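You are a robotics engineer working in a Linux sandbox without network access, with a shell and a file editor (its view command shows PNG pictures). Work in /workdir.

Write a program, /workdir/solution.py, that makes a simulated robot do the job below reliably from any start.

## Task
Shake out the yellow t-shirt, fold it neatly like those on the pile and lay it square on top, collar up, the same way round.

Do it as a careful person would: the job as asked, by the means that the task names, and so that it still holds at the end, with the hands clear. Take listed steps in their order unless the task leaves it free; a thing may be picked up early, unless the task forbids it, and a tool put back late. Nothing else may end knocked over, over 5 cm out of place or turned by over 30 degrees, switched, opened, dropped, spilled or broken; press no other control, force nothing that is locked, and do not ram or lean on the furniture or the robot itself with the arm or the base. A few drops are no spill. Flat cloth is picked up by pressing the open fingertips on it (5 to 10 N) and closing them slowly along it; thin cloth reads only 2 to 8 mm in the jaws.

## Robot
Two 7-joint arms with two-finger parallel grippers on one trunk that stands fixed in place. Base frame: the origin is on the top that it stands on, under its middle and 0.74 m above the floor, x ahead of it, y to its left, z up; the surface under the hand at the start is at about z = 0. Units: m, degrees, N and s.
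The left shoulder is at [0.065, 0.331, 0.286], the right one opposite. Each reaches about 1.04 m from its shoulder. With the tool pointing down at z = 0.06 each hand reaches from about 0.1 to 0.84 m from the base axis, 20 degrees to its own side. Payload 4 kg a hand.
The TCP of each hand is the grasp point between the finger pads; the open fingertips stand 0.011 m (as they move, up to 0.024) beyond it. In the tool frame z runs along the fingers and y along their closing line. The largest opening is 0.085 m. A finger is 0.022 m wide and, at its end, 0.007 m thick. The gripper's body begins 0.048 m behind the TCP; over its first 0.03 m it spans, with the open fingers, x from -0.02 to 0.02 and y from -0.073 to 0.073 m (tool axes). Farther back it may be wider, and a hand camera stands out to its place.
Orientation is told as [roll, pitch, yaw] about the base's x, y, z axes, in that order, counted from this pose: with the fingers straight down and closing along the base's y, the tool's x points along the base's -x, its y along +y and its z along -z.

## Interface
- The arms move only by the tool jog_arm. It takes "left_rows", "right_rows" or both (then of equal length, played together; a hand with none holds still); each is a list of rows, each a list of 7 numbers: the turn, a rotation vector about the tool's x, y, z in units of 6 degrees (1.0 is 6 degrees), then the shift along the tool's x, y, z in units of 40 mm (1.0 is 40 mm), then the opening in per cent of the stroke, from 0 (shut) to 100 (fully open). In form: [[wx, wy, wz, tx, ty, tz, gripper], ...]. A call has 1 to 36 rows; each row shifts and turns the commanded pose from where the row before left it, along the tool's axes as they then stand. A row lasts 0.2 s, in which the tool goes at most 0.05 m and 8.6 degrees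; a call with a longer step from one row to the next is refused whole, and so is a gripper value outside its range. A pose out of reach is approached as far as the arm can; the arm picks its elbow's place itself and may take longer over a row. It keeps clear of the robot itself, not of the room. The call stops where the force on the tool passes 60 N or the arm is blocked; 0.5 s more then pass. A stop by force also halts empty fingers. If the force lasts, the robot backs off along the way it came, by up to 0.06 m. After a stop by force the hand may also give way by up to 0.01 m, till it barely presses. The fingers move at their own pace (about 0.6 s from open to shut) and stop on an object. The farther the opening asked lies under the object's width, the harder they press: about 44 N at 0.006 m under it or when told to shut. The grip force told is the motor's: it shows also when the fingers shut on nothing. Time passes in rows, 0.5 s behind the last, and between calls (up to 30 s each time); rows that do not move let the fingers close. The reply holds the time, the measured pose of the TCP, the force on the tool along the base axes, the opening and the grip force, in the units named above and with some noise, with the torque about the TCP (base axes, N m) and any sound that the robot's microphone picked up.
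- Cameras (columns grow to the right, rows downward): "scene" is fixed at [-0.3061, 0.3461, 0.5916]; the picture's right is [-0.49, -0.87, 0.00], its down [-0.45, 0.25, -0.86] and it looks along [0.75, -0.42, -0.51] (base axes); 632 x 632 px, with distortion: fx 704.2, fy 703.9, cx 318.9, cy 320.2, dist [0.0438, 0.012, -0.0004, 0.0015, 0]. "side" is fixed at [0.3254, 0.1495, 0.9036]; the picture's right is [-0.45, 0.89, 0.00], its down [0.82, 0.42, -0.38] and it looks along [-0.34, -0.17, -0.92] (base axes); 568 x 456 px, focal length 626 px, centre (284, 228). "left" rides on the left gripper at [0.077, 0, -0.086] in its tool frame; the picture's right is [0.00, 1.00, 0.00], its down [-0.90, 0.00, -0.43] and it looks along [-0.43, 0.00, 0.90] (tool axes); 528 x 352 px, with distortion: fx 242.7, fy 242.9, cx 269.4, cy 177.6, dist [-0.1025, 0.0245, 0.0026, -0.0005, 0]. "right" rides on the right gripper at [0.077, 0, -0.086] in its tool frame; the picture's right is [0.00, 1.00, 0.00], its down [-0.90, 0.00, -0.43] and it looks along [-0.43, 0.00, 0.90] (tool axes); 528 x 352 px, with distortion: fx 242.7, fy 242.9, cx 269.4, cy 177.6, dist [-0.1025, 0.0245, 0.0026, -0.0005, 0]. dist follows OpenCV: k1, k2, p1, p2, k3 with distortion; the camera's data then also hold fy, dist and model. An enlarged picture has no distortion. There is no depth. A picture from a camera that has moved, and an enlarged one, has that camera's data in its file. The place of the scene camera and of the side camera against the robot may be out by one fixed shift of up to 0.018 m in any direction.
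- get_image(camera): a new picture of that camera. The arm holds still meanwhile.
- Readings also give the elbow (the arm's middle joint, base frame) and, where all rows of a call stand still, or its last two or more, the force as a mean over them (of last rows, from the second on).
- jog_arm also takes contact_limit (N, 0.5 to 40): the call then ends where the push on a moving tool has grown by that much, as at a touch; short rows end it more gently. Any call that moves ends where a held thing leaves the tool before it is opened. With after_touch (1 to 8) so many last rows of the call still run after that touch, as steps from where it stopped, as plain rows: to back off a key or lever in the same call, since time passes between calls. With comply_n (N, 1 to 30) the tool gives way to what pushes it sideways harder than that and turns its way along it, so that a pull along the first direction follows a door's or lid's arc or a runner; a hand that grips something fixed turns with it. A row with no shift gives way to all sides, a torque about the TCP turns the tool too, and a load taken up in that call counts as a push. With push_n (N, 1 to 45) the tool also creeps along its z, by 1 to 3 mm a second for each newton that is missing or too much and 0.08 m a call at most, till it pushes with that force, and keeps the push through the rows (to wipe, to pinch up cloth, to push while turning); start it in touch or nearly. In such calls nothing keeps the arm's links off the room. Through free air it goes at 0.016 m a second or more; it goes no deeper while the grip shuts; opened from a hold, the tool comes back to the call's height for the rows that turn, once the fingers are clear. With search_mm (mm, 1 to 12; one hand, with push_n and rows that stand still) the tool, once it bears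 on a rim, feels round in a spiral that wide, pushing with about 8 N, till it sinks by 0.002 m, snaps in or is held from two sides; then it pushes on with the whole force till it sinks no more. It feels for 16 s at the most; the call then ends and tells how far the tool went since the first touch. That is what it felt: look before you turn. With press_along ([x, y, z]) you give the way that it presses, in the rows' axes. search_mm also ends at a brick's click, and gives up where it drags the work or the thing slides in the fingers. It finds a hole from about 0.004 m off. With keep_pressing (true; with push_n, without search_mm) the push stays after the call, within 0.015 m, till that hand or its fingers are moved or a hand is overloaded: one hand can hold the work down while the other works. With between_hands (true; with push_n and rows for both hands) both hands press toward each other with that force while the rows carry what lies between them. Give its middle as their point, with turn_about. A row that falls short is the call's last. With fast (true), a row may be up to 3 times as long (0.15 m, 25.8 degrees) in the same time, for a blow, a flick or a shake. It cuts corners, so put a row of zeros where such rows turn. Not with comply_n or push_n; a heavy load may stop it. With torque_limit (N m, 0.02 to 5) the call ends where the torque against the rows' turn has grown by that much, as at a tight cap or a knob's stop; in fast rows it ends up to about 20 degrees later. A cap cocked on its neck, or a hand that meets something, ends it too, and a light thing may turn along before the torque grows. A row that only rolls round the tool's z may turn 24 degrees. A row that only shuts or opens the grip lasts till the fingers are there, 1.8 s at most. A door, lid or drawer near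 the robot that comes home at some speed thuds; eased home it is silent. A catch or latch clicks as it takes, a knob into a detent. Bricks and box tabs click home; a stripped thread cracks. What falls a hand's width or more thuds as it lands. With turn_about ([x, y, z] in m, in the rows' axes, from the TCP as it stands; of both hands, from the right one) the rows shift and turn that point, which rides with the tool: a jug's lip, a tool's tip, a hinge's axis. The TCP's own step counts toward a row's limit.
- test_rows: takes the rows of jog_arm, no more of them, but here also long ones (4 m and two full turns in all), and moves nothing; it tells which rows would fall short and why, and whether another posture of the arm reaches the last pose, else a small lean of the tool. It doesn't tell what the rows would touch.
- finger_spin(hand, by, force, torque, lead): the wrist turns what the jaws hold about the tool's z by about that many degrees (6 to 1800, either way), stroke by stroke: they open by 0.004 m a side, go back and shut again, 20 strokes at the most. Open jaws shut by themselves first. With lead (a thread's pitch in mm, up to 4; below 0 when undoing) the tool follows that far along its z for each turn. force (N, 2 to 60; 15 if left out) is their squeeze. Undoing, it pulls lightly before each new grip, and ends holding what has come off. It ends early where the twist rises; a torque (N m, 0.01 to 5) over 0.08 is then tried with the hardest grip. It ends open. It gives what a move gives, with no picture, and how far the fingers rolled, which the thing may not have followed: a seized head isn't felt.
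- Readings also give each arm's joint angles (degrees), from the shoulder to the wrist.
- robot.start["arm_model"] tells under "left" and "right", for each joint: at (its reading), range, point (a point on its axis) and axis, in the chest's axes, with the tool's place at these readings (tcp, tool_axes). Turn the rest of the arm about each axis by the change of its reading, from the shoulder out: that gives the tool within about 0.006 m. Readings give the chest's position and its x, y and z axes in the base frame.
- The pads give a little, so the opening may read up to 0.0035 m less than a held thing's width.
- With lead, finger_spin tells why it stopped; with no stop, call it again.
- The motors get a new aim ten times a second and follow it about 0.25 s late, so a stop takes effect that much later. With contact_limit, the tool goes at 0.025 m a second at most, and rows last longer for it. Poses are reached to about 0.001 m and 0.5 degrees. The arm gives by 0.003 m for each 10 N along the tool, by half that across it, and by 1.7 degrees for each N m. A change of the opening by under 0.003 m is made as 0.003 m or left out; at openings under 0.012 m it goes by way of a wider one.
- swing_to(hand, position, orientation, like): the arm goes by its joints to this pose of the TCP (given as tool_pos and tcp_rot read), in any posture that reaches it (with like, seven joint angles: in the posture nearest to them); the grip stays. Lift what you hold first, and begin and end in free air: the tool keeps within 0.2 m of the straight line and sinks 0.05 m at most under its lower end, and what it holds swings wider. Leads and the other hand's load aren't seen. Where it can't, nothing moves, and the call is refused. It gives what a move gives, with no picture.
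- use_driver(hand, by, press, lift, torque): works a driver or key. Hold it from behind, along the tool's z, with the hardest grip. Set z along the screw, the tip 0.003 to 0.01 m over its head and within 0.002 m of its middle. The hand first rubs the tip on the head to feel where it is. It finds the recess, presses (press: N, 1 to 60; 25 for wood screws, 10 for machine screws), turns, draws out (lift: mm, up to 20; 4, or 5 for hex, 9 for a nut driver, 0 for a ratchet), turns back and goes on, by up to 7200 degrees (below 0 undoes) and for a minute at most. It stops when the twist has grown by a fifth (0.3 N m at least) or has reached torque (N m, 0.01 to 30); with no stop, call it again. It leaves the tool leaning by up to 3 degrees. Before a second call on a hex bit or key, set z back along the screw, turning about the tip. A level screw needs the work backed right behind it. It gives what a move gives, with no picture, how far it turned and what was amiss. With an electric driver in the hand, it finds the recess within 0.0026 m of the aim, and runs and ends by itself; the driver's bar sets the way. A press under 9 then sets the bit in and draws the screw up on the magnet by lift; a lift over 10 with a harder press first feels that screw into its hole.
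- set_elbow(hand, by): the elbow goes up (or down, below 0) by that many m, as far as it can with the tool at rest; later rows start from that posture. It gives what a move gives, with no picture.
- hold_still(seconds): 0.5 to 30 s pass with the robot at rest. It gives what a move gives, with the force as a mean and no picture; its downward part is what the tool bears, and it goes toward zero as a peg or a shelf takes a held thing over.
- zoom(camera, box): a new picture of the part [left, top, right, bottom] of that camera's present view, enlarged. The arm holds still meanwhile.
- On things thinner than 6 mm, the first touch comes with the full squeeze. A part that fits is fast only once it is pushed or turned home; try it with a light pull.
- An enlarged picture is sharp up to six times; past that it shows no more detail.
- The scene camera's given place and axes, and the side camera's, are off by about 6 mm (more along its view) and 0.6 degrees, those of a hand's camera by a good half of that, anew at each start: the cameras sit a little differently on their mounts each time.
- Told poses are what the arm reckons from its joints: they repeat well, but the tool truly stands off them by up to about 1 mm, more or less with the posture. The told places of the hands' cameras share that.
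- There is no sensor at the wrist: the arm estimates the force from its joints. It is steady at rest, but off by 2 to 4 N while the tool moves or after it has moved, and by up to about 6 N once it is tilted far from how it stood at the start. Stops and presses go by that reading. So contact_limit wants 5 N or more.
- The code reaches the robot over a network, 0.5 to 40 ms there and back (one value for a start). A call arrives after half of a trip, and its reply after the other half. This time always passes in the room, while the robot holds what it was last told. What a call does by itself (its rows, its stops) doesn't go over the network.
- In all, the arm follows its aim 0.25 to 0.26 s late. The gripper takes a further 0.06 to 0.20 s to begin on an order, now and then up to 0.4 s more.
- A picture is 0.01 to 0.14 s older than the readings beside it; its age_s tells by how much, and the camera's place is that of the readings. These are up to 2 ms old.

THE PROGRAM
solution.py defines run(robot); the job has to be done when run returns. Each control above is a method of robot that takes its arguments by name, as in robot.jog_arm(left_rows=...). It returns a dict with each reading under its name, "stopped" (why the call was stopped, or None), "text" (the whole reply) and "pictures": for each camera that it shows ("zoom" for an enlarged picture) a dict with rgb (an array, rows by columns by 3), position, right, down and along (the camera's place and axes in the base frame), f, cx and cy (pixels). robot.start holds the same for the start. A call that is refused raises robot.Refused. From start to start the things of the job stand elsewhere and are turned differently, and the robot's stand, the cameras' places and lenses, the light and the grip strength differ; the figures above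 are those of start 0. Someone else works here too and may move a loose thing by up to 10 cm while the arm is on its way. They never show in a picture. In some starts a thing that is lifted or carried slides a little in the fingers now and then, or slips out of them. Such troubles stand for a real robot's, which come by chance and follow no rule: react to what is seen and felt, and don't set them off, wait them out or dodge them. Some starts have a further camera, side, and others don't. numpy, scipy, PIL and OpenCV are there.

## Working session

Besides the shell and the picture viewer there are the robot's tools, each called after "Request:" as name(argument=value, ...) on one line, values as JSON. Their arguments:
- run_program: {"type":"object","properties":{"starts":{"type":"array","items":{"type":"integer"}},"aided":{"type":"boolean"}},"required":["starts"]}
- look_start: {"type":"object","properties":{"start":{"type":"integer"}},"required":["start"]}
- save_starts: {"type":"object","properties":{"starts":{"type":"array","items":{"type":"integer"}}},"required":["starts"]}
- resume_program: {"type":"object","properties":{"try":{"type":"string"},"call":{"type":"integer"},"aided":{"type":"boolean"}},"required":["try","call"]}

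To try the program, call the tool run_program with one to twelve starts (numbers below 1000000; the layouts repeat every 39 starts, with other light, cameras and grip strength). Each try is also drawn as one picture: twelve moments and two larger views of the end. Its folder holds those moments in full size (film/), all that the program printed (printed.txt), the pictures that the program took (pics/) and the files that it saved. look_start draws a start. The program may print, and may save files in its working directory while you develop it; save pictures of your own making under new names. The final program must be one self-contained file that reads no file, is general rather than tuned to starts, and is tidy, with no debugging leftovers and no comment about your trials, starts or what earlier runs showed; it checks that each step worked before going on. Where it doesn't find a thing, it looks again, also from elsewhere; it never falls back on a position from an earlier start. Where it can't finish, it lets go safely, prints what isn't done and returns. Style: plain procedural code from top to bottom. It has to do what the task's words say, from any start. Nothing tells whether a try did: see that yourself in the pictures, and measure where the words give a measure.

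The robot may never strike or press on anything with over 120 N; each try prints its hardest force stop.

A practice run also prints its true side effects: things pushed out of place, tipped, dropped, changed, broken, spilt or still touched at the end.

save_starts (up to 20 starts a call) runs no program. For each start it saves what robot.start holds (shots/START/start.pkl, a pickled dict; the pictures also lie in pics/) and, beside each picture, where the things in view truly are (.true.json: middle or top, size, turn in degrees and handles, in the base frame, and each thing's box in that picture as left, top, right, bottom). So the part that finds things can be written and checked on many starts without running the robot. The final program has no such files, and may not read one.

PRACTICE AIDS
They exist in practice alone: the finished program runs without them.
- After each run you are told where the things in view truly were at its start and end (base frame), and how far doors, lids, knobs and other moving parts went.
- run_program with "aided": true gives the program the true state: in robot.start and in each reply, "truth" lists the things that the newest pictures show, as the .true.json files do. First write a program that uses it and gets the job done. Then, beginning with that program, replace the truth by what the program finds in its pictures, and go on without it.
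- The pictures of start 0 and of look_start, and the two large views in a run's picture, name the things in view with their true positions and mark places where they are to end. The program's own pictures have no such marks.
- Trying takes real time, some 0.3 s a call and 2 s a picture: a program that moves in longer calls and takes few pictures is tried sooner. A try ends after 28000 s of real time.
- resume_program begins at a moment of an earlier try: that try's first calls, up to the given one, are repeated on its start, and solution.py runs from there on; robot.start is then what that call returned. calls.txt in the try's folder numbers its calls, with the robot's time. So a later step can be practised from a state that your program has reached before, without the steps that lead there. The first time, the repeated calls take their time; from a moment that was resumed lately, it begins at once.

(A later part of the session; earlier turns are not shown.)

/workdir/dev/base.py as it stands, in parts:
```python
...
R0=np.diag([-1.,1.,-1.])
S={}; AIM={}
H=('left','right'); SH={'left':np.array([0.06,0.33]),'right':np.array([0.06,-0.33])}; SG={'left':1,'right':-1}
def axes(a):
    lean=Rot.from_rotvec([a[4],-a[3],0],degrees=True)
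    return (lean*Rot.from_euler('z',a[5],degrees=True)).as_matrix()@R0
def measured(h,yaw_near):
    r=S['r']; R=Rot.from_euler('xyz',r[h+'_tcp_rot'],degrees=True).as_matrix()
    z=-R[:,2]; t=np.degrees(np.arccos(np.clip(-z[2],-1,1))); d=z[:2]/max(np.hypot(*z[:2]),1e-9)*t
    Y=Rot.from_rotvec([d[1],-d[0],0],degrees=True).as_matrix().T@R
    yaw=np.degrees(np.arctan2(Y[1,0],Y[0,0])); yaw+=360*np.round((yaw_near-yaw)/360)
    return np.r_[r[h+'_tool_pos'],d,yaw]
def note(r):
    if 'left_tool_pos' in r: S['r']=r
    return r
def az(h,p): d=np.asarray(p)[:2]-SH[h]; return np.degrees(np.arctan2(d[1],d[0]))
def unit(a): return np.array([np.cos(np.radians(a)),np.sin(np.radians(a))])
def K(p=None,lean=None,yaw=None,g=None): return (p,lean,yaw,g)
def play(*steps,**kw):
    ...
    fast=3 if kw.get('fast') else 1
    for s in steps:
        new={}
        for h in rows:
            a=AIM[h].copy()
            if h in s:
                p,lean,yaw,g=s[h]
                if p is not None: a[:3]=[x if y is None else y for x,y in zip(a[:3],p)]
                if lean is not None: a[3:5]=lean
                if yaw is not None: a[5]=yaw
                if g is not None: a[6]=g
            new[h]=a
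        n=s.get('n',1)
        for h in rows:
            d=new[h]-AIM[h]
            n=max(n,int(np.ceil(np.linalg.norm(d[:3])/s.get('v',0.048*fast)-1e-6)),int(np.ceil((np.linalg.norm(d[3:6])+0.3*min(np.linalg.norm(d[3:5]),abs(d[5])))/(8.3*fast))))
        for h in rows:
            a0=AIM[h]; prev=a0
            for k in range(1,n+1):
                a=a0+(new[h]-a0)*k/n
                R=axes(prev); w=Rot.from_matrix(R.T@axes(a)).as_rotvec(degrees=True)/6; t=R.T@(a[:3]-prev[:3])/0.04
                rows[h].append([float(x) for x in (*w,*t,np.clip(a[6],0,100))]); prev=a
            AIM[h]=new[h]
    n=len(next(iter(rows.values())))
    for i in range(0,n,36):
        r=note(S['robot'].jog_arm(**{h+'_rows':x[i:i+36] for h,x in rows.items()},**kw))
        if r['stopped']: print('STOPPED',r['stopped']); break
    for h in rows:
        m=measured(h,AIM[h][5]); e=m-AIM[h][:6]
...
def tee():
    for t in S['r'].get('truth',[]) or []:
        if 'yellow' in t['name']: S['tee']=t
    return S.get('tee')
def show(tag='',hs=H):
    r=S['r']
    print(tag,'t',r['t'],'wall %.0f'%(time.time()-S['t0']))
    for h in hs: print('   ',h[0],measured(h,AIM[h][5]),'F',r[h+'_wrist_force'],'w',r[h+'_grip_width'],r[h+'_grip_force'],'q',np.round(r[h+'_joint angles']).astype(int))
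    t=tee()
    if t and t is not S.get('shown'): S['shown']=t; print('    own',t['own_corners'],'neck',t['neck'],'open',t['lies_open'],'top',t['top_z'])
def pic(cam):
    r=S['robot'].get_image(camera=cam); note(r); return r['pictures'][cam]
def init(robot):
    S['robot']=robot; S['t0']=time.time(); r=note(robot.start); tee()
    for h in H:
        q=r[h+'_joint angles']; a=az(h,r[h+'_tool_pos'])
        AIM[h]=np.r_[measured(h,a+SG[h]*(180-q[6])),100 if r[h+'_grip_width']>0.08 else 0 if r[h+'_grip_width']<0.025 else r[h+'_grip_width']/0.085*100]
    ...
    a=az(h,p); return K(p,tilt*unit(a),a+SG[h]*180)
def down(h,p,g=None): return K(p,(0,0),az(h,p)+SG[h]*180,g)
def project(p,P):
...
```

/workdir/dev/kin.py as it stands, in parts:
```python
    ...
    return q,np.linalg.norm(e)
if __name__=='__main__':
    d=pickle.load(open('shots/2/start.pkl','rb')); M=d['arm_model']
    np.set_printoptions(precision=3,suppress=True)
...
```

View /workdir/v/a.png

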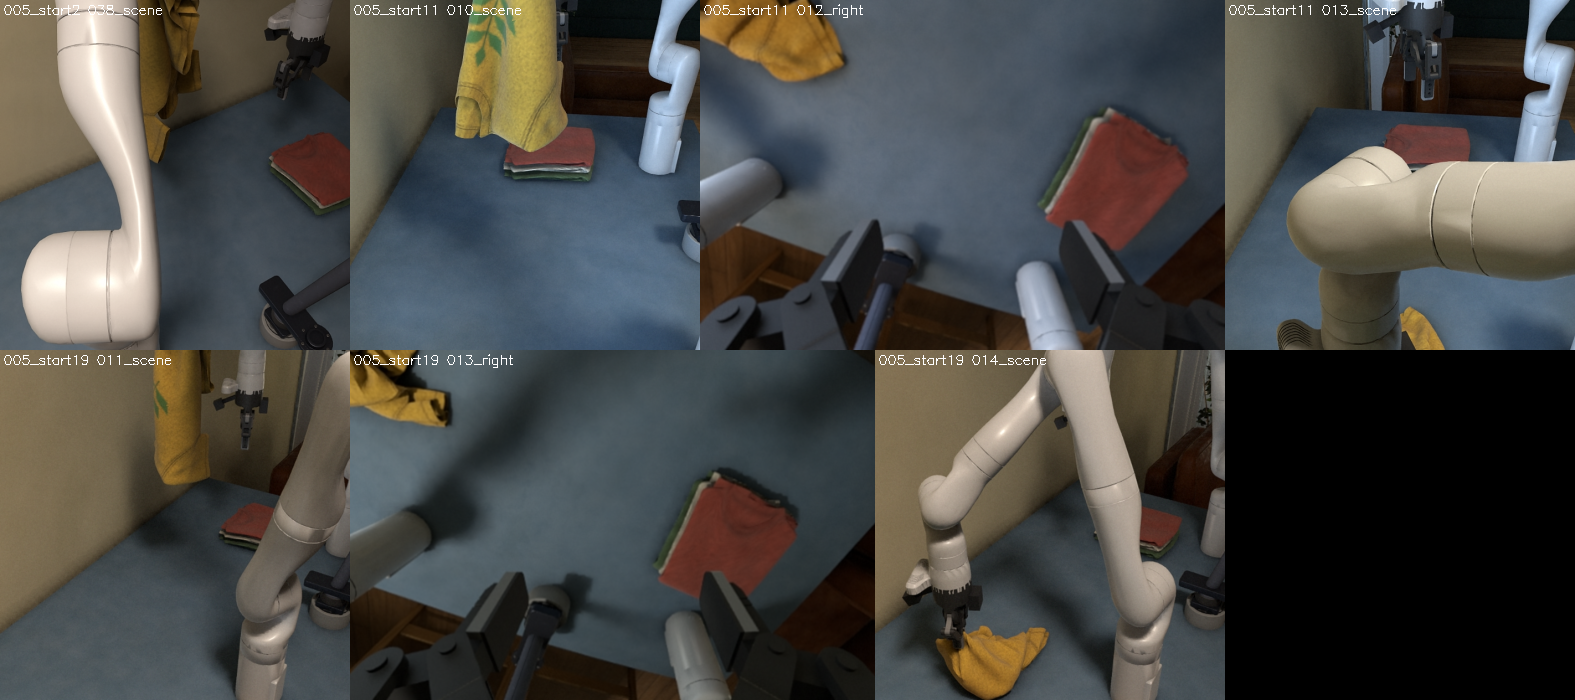

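```bash
cd /workdir && python3 - <<'E'
s=open('dev/base.py').read()
s=s.replace('''def axes(a):
    lean=Rot.from_rotvec([a[4],-a[3],0],degrees=True)
    return (lean*Rot.from_euler('z',a[5],degrees=True)).as_matrix()@R0
''','''def rv(v): return cv2.Rodrigues(np.radians(np.array(v,float)))[0]
def axes(a): return rv([a[4],-a[3],0])@rv([0,0,a[5]])@R0
LEANS=np.array(sorted(range(-50,100),key=abs),float)
def planar(r,z,th):
    wx=r-0.31*np.sin(np.radians(th)); wz=z+0.31*np.cos(np.radians(th))-0.286
    d=np.clip(np.hypot(wx,wz),0.15,0.734); a,b=0.4208,0.3143
    q4=180-np.degrees(np.arccos((a*a+b*b-d*d)/(2*a*b)))
    q2=np.degrees(np.arctan2(wx,wz)-np.arccos((a*a+d*d-b*b)/(2*a*d)))
    return q2,q4,180-th-q2-q4,wx
def auto_lean(h,p):
    r=np.linalg.norm(np.asarray(p)[:2]-SH[h])
    q2,q4,q6,wx=planar(r,p[2],LEANS)
    bad=np.maximum.reduce([q4-138,25-q4,q6-106,np.zeros_like(q4)])
    return LEANS[np.argmin(bad)]*unit(az(h,p))
def ext(g): return np.interp(g,[0,20,40,60,80,100],[0.024,0.025,0.024,0.021,0.017,0.011])
''')
s=s.replace("                if lean is not None: a[3:5]=lean\n","                if lean is not None: a[3:5]=lean\n                elif p is not None: a[3:5]=auto_lean(h,a[:3])\n")
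s=s.replace("w=Rot.from_matrix(R.T@axes(a)).as_rotvec(degrees=True)/6;","w=np.degrees(cv2.Rodrigues(R.T@axes(a))[0][:,0])/6;")
s=s.replace("def down(h,p,g=None): return K(p,(0,0),az(h,p)+SG[h]*180,g)","""def down(h,p,g=None): return K(p,None,az(h,p)+SG[h]*180,g)
def swing(h,p,yaw=None,lean=None):
    p=np.array(p,float); a0=az(h,p)
    if yaw is None: yaw=a0+SG[h]*180
    if lean is None: lean=auto_lean(h,p)
    a=np.r_[p,lean,yaw]
    q2,q4,q6,_=planar(np.linalg.norm(p[:2]-SH[h]),p[2],np.dot(lean,unit(a0)))
    like=[-SG[h]*a0,q2,0,q4,0,q6,180-SG[h]*(yaw-a0)]
    r=note(S['robot'].swing_to(hand=h,position=p.tolist(),orientation=Rot.from_matrix(axes(a)@R0).as_euler('xyz',degrees=True).tolist(),like=[float(x) for x in like]))
    if r['stopped']: print('STOPPED swing',r['stopped'])
    AIM[h][:6]=a
    return r
def jaw_yaw(h,p,close):
    y=np.degrees(np.arctan2(close[1],close[0]))-90; c=az(h,p)+SG[h]*180
    return y+180*np.round((c-y)/180)
def pinch(spots,g=60,press=0.001,n=5):
    play({h:K((*p,0.06),None,jaw_yaw(h,p,c),g) for h,(p,c) in spots.items()})
    play({h:K((None,None,ext(g)+0.008)) for h in spots},{h:K((None,None,ext(g)-press)) for h in spots},{h:K((None,None,ext(g)-press-0.0002)) for h in spots},
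         *[{h:K((None,None,ext(x)-press+0.0002*(i%2)),g=x) for h in spots} for i,x in enumerate(np.linspace(g,0,n+1)[1:])],
         {h:K((None,None,ext(0)-press+0.0005)) for h in spots})
""")
open('dev/base.py','w').write(s)
E
cat > dev/e3.py <<'E'
def own():
    pic('left'); pic('right'); t=tee(); return np.array(t['own_corners'])[:,:2],np.array(t['centre'])[:2],np.array(t['neck'])[:2]
def nrm(v): return np.asarray(v)/np.linalg.norm(v)
def perp(v): return np.array([-v[1],v[0]])
def shake(hs,d,times=2):
    p={h:AIM[h][:3].copy() for h in hs}
    play(*[{h:K(p[h]+k*np.array(d),AIM[h][3:5].copy()) for h in hs} for k in [1,-1]*times+[0]],fast=True)
def stretch(yc,lim=5):
    w=np.linalg.norm(AIM['left'][:2]-AIM['right'][:2])
    u=nrm(AIM['left'][:2]-AIM['right'][:2])
    play({h:K((*(AIM[h][:2]+SG[h]*u*0.09),None)) for h in H},contact_limit=lim); show('stretched')
    print('   gap',w,'->',np.linalg.norm(AIM['left'][:2]-AIM['right'][:2]))
    play({h:K((*(AIM[h][:2]-SG[h]*u*0.005),None)) for h in H})
    return np.linalg.norm(AIM['left'][:2]-AIM['right'][:2])
def lookall():
    play({h:K(g=100,p=(None,None,AIM[h][2]+0.003)) for h in H},{h:K((None,None,AIM[h][2]+0.006)) for h in H},{h:K((None,None,AIM[h][2]+0.009)) for h in H},{h:K((None,None,0.15)) for h in H},
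         {'left':down('left',[0.5,0.28,0.45]),'right':down('right',[0.5,-0.05,0.45])})
    o=own(); pic('scene'); show('look'); return o
def run(robot):
    init(robot); show('start'); st=int(os.getcwd().split('start')[-1]); var=STARTS.index(st)
    c=np.array(tee()['centre'])
    swing('right',[0.4,-0.25,0.4]); show('swung',['right'])
    swing('left',[c[0],c[1],0.16]); show('swung',['left'])
    play({'left':K(g=50)})
    play({'left':K((None,None,0.065)),'v':0.03},{'left':K((None,None,0.0645),g=0)},{'left':K((None,None,0.064)),'n':3}); show('shut',['left'])
    play({'left':down('left',[0.4,0.1,0.58])}); shake(['left'],[0,0,0.05]); show('up',['left'])
    play({'left':down('left',[0.4,0.48,0.2]),'right':down('right',[0.45,0.05,0.35])})
    o,cen,neck=own(); show('laid')
    tip=o[np.argmax(np.linalg.norm(o-AIM['left'][:2],axis=1))]; d=nrm(AIM['left'][:2]-tip)
    press=[0.001,0.0,0.002,-0.001][var%4]
    pinch({'right':(tip+0.02*d,perp(d))},g=60,press=press); show('pinched',['right'])
    play({'left':K((None,None,0.21),g=100)},{'left':K((None,None,0.22)),'n':2},{'left':down('left',[0.42,0.45,0.4]),'right':K((None,None,0.2))},{'right':down('right',[0.4,0.12,0.75])}); shake(['right'],[0,0,0.05]); pic('left'); pic('scene'); show('up2')
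    play({'right':down('right',[0.4,0.22,0.68])},{'right':down('right',[0.4,-0.2,0.25]),'left':down('left',[0.45,0.22,0.35])})
    o,cen,neck=own(); show('laid2')
    tip=o[np.argmax(np.linalg.norm(o-AIM['right'][:2],axis=1))]; d=nrm(AIM['right'][:2]-tip)
    pinch({'left':(tip+0.02*d,perp(d))},g=60,press=press); show('pinched2',['left'])
    yc=0.13
    play({'left':K((None,None,0.1))},{'left':K([0.55,yc+0.27,0.45],yaw=180),'right':K([0.55,yc-0.27,0.45],yaw=-180)}); show('both up')
    w=stretch(yc); shake(H,[0.04,0,0.02]); own(); pic('scene'); show('shaken')
    play({h:K([0.62,yc+SG[h]*w/2,0.40]) for h in H},{h:K([0.24,yc+SG[h]*w/2,0.04]) for h in H}); show('laid diag')
    o,cen,neck=lookall()
    a,b=(o[2],o[3]) if o[2][1]>o[3][1] else (o[3],o[2])
    sp={}
    for h,p in zip(H,(a,b)):
        d=nrm(cen-p); sp[h]=(p+0.02*d,perp(d))
    play({h:K((*sp[h][0],0.2)) for h in H})
    pinch(sp,g=60,press=press); show('pinched3')
    play({h:K((None,None,0.12)) for h in H},{'left':K([0.45,yc+0.22,0.56],yaw=180),'right':K([0.45,yc-0.22,0.56],yaw=-180)}); show('both up')
    w=stretch(yc); shake(H,[0.04,0,0.02]); own(); pic('scene'); show('shaken')
    xs=(0.62,0.19) if var<4 else (0.16,0.59)
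    play({h:K([xs[0],yc+SG[h]*w/2,0.50]) for h in H},{h:K([xs[1],yc+SG[h]*w/2,0.035]) for h in H}); show('laid flat')
    lookall()
STARTS=[2,11,19,8,10,13,26,31]
E
cat dev/base.py dev/e3.py > solution.py; cat > dev/mock.py <<'E'
# kinematic mock: catches crashes and reach errors without the simulator
import sys,os,pickle,json,numpy as np,cv2
sys.path.insert(0,'/workdir/dev'); import kin
from scipy.spatial.transform import Rotation as Rot
class Robot:
    class Refused(Exception): pass
    def __init__(s,st):
        s.start=pickle.load(open(f'/workdir/shots/{st}/start.pkl','rb')); s.M=s.start['arm_model']; s.t=0
        s.truth=[t for c in ('left','right','scene') for t in json.load(open(f'/workdir/shots/{st}/pics/000_{c}.true.json'))['things']]
        s.start['truth']=s.truth
        s.q={h:np.array(s.start[h+'_joint angles']) for h in s.M}; s.g={h:0.085 for h in s.M}
        s.c={h:kin.fk(s.M[h],s.q[h])[:2] for h in s.M}
    def rep(s):
        r=dict(s.start); r['t']=round(s.t,1); r['text']=''; r['stopped']=None
        for h in s.M:
            p,R,pts,_=kin.fk(s.M[h],s.q[h]); r[h+'_tool_pos']=p.tolist(); r[h+'_tcp_rot']=Rot.from_matrix(R@kin.R0).as_euler('xyz',degrees=True).tolist()
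            r[h+'_joint angles']=s.q[h].tolist(); r[h+'_grip_width']=max(s.g[h],0.004); r[h+'_elbow']=pts[3].tolist()
        return r
    def jog_arm(s,left_rows=None,right_rows=None,fast=False,**kw):
        for h,rows in (('left',left_rows),('right',right_rows)):
            if rows is None: continue
            assert 1<=len(rows)<=36; n=len(rows); p,R=s.c[h]
            for w in rows:
                w=np.array(w); k=3 if fast else 1
                assert np.linalg.norm(w[:3])*6<=8.6*k and np.linalg.norm(w[3:6])*0.04<=0.05*k,w
                p=p+R@w[3:6]*0.04; R=R@kin.Rot.from_rotvec(w[:3]*6,degrees=True).as_matrix()
                s.q[h],e=kin.ik(s.M[h],s.q[h],p,R); s.g[h]=w[6]*0.00085
                if e>0.004: print('MOCK short',h,p.round(2),s.q[h].round())
            s.c[h]=(p,R)
        s.t+=0.5+0.2*n; return s.rep()
    def swing_to(s,hand,position,orientation,like):
        R=Rot.from_euler('xyz',orientation,degrees=True).as_matrix()@kin.R0
        s.q[hand],e=kin.ik(s.M[hand],like,np.array(position),R); s.c[hand]=(np.array(position),R); s.t+=2
        if e>0.004 or np.abs(s.q[hand]-like).max()>15: print('MOCK swing',hand,position,e,s.q[hand].round(),np.round(like))
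        return s.rep()
    def get_image(s,camera): return s.rep()
    def zoom(s,camera,box): r=s.rep(); r['pictures']={'zoom':r['pictures'][camera]}; return r
    def hold_still(s,seconds): return s.rep()
    def set_elbow(s,hand,by): return s.rep()
if __name__=='__main__':
    st=int(sys.argv[1]); os.makedirs(f'/tmp/mock_start{st}',exist_ok=True); src=open('/workdir/solution.py').read(); os.chdir(f'/tmp/mock_start{st}')
    g={}; exec(compile(src,'solution.py','exec'),g); g['run'](Robot(st))
E
python3 dev/mock.py 10 | grep -v own
```

```text
start t 0.0 wall 0
    l [  0.465   0.376   0.305  -0.     -0.    360.   ] F [0.0, 0.0, 0.0] w 0.0851 0.0 q [  41   23   69   92  -22   80 -150]
    r [ 0.455 -0.067  0.289  0.1   -0.    -0.1  ] F [0.0, 0.0, 0.0] w 0.0851 0.0 q [ 20  25 -21  79   9  77 139]
swung t 2 wall 0
    r [   0.4    -0.25    0.4    -0.     -0.   -166.76] F [0.0, 0.0, 0.0] w 0.085 0.0 q [13  5  0 84  0 91  0]
swung t 4 wall 0
    l [  0.314   0.099   0.16    0.      0.001 137.715] F [0.0, 0.0, 0.0] w 0.085 0.0 q [ 42  16   0 118   0  46   0]
shut t 6.8 wall 0
    l [  0.314   0.099   0.064  -0.      0.    137.715] F [0.0, 0.0, 0.0] w 0.004 0.0 q [ 42  29   0 125   0  27   0]
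up t 11.0 wall 0
    l [  0.4     0.1     0.58   14.913 -10.088 145.923] F [0.0, 0.0, 0.0] w 0.004 0.0 q [ 33   7  -1  50   0 105   0]
laid t 13.9 wall 0
    l [  0.4     0.48    0.2     0.001  -0.    203.805] F [0.0, 0.0, 0.0] w 0.004 0.0 q [ -2  17  28 110  -9  56  10]
    r [   0.45     0.05     0.35     0.001    0.001 -135.744] F [0.0, 0.0, 0.0] w 0.08499999999999999 0.0 q [ 38  34 -12  52   7  94  -4]
pinched t 18.1 wall 0
    r [   0.31     0.033    0.023    0.       0.    -101.381] F [0.0, 0.0, 0.0] w 0.004 0.0 q [ 45  43 -16 107  20  33   6]
MOCK short right [0.4  0.12 0.8 ] [52. 23. -7.  2.  7. 98. -0.]
MOCK short right [0.4  0.12 0.8 ] [53. 23.  7.  2. -7. 98.  0.]
up2 t 23.9 wall 0
    l [  0.42    0.45    0.4     0.001   0.002 198.434] F [0.0, 0.0, 0.0] w 0.08499999999999999 0.0 q [ 4  9 27 80 -4 92  5]
    r [   0.4      0.12     0.75    33.159   43.886 -127.072] F [0.0, 0.0, 0.0] w 0.004 0.0 q [57 13  9 29 -5 83  2]
laid2 t 27.6 wall 0
    l [  0.45    0.22    0.35   -0.005  -0.019 164.251] F [0.0, 0.0, 0.0] w 0.08499999999999999 0.0 q [24 13 11 84 -2 83  3]
    r [   0.4     -0.2      0.25     0.      -0.    -159.075] F [0.0, 0.0, 0.0] w 0.004 0.0 q [ 38  11  21 106  -4  64   5]
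pinched2 t 32.0 wall 0
    l [  0.263   0.167   0.023  -3.12    2.502 110.458] F [0.0, 0.0, 0.0] w 0.004 0.0 q [ 37  32  -2 137   4  14  27]
both up t 35.1 wall 0
    l [  0.55    0.4     0.45    1.983   0.288 179.988] F [0.0, 0.0, 0.0] w 0.004 0.0 q [  2  26  21  47 -10 106  14]
    r [   0.55    -0.14     0.45     4.664    1.808 -179.998] F [0.0, 0.0, 0.0] w 0.004 0.0 q [ 32  29  25  43 -13 105 -14]
stretched t 36.0 wall 0
    l [  0.55    0.49    0.45    3.804   1.242 179.999] F [0.0, 0.0, 0.0] w 0.004 0.0 q [ -9  28  22  44 -11 105  24]
    r [   0.55    -0.23     0.45     2.941    0.6   -179.999] F [0.0, 0.0, 0.0] w 0.004 0.0 q [ 24  26  26  47 -13 105  -4]
   gap 0.54 -> 0.72
shaken t 38.2 wall 0
    l [  0.55    0.485   0.45    3.82    1.21  179.998] F [0.0, 0.0, 0.0] w 0.004 0.0 q [-17  27   1  44  -1 104  18]
    r [   0.55    -0.225    0.45     2.937    0.625 -179.989] F [0.0, 0.0, 0.0] w 0.004 0.0 q [ 24  27  25  47 -12 105  -5]
laid diag t 41.3 wall 0
    l [  0.24    0.485   0.04   -5.306  -4.567 179.999] F [0.0, 0.0, 0.0] w 0.004 0.0 q [-39  29   2 138  -3  20  44]
    r [   0.24    -0.225    0.04   -11.233   -6.549 -180.007] F [0.0, 0.0, 0.0] w 0.004 0.0 q [ 42  31  16 138 -17  26 -11]
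look t 45.0 wall 0
    l [  0.5     0.28    0.45    0.002  -0.001 173.521] F [0.0, 0.0, 0.0] w 0.08499999999999999 0.0 q [ -4  20 -17  56   6 104  -5]
    r [   0.5     -0.05     0.45     3.38     2.146 -147.517] F [0.0, 0.0, 0.0] w 0.08499999999999999 0.0 q [ 42  29  24  42 -13 106   7]
pinched3 t 51.3 wall 0
    l [  0.267   0.169   0.023  -2.367   1.839 123.69 ] F [0.0, 0.0, 0.0] w 0.004 0.0 q [ 24  34 -18 137  38  16 -20]
    r [  0.308   0.033   0.023   0.      0.    -95.315] F [0.0, 0.0, 0.0] w 0.004 0.0 q [ 57  41   3 108  -4  31  33]
both up t 54.6 wall 0
    l [  0.45    0.35    0.56   13.988   0.711 180.008] F [0.0, 0.0, 0.0] w 0.004 0.0 q [-28   8 -31  54   6 106  -1]
    r [   0.45    -0.09     0.56    13.634    8.384 -179.989] F [0.0, 0.0, 0.0] w 0.004 0.0 q [ 48  15  28  45 -10 106 -26]
stretched t 55.5 wall 0
    l [  0.45    0.44    0.56   14.438   4.071 180.   ] F [0.0, 0.0, 0.0] w 0.004 0.0 q [-36   9 -27  53   6 105  12]
    r [   0.45    -0.18     0.56    14.002    5.384 -180.   ] F [0.0, 0.0, 0.0] w 0.004 0.0 q [ 43   9  31  52  -7 105 -16]
   gap 0.43999999999999995 -> 0.6199999999999999
shaken t 57.7 wall 0
    l [  0.45    0.435   0.56   14.491   3.893 180.018] F [0.0, 0.0, 0.0] w 0.004 0.0 q [-44   9 -39  53   9 105   9]
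    r [   0.45    -0.175    0.56    13.951    5.532 -179.975] F [0.0, 0.0, 0.0] w 0.004 0.0 q [ 52  10  43  52 -10 106 -14]
laid flat t 62.4 wall 0
    l [  0.59    0.435   0.035   0.002  -0.001 180.   ] F [0.0, 0.0, 0.0] w 0.004 0.0 q [-31  55 -36  85  37  53 -16]
    r [   0.59    -0.175    0.035    0.002   -0.    -180.   ] F [0.0, 0.0, 0.0] w 0.004 0.0 q [ 36  54  37  84 -37  55  11]
look t 65.7 wall 0
    l [  0.5     0.28    0.45    0.001  -0.    173.519] F [0.0, 0.0, 0.0] w 0.08499999999999999 0.0 q [-20  25 -50  56  20 106 -15]
    r [   0.5     -0.05     0.45     3.377    2.148 -147.524] F [0.0, 0.0, 0.0] w 0.08499999999999999 0.0 q [ 48  31  39  43 -21 107  11]
```

```bash
cd /workdir && python3 - <<'E'
s=open('dev/e3.py').read()
s=s.replace("    yc=0.13\n","")
s=s.replace("    c=np.array(tee()['centre'])\n","    c=np.array(tee()['centre']); yc=0.52+[t for t in robot.start['truth'] if 'red' in t['name']][0]['centre'][1]\n")
s=s.replace("down('right',[0.4,0.12,0.75])","down('right',[0.38,0.03,0.72])").replace("down('right',[0.4,0.22,0.68])","down('right',[0.4,0.15,0.66])").replace("down('right',[0.4,-0.2,0.25])","down('right',[0.4,-0.2,0.3])")
s=s.replace("'left':down('left',[0.5,0.28,0.45]),'right':down('right',[0.5,-0.05,0.45])","'left':down('left',[0.5,0.33,0.45]),'right':down('right',[0.5,0.0,0.45])")
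open('dev/e3.py','w').write(s)
E
cat dev/base.py dev/e3.py > solution.py; python3 dev/mock.py 19 | grep MOCK
```

```text
MOCK short right [0.38 0.03 0.77] [ 48.  20.  -0.   2.   0. 113.   0.]
MOCK short right [0.38 0.03 0.77] [ 53.  19.  82.   2. -77. 115.   0.]
MOCK short left [0.59 0.6  0.47] [-27.  44.  -0.  11.   0. 117.  28.]
MOCK short left [0.59 0.6  0.47] [-27.  44.  -0.  11.   0. 117.  28.]
```

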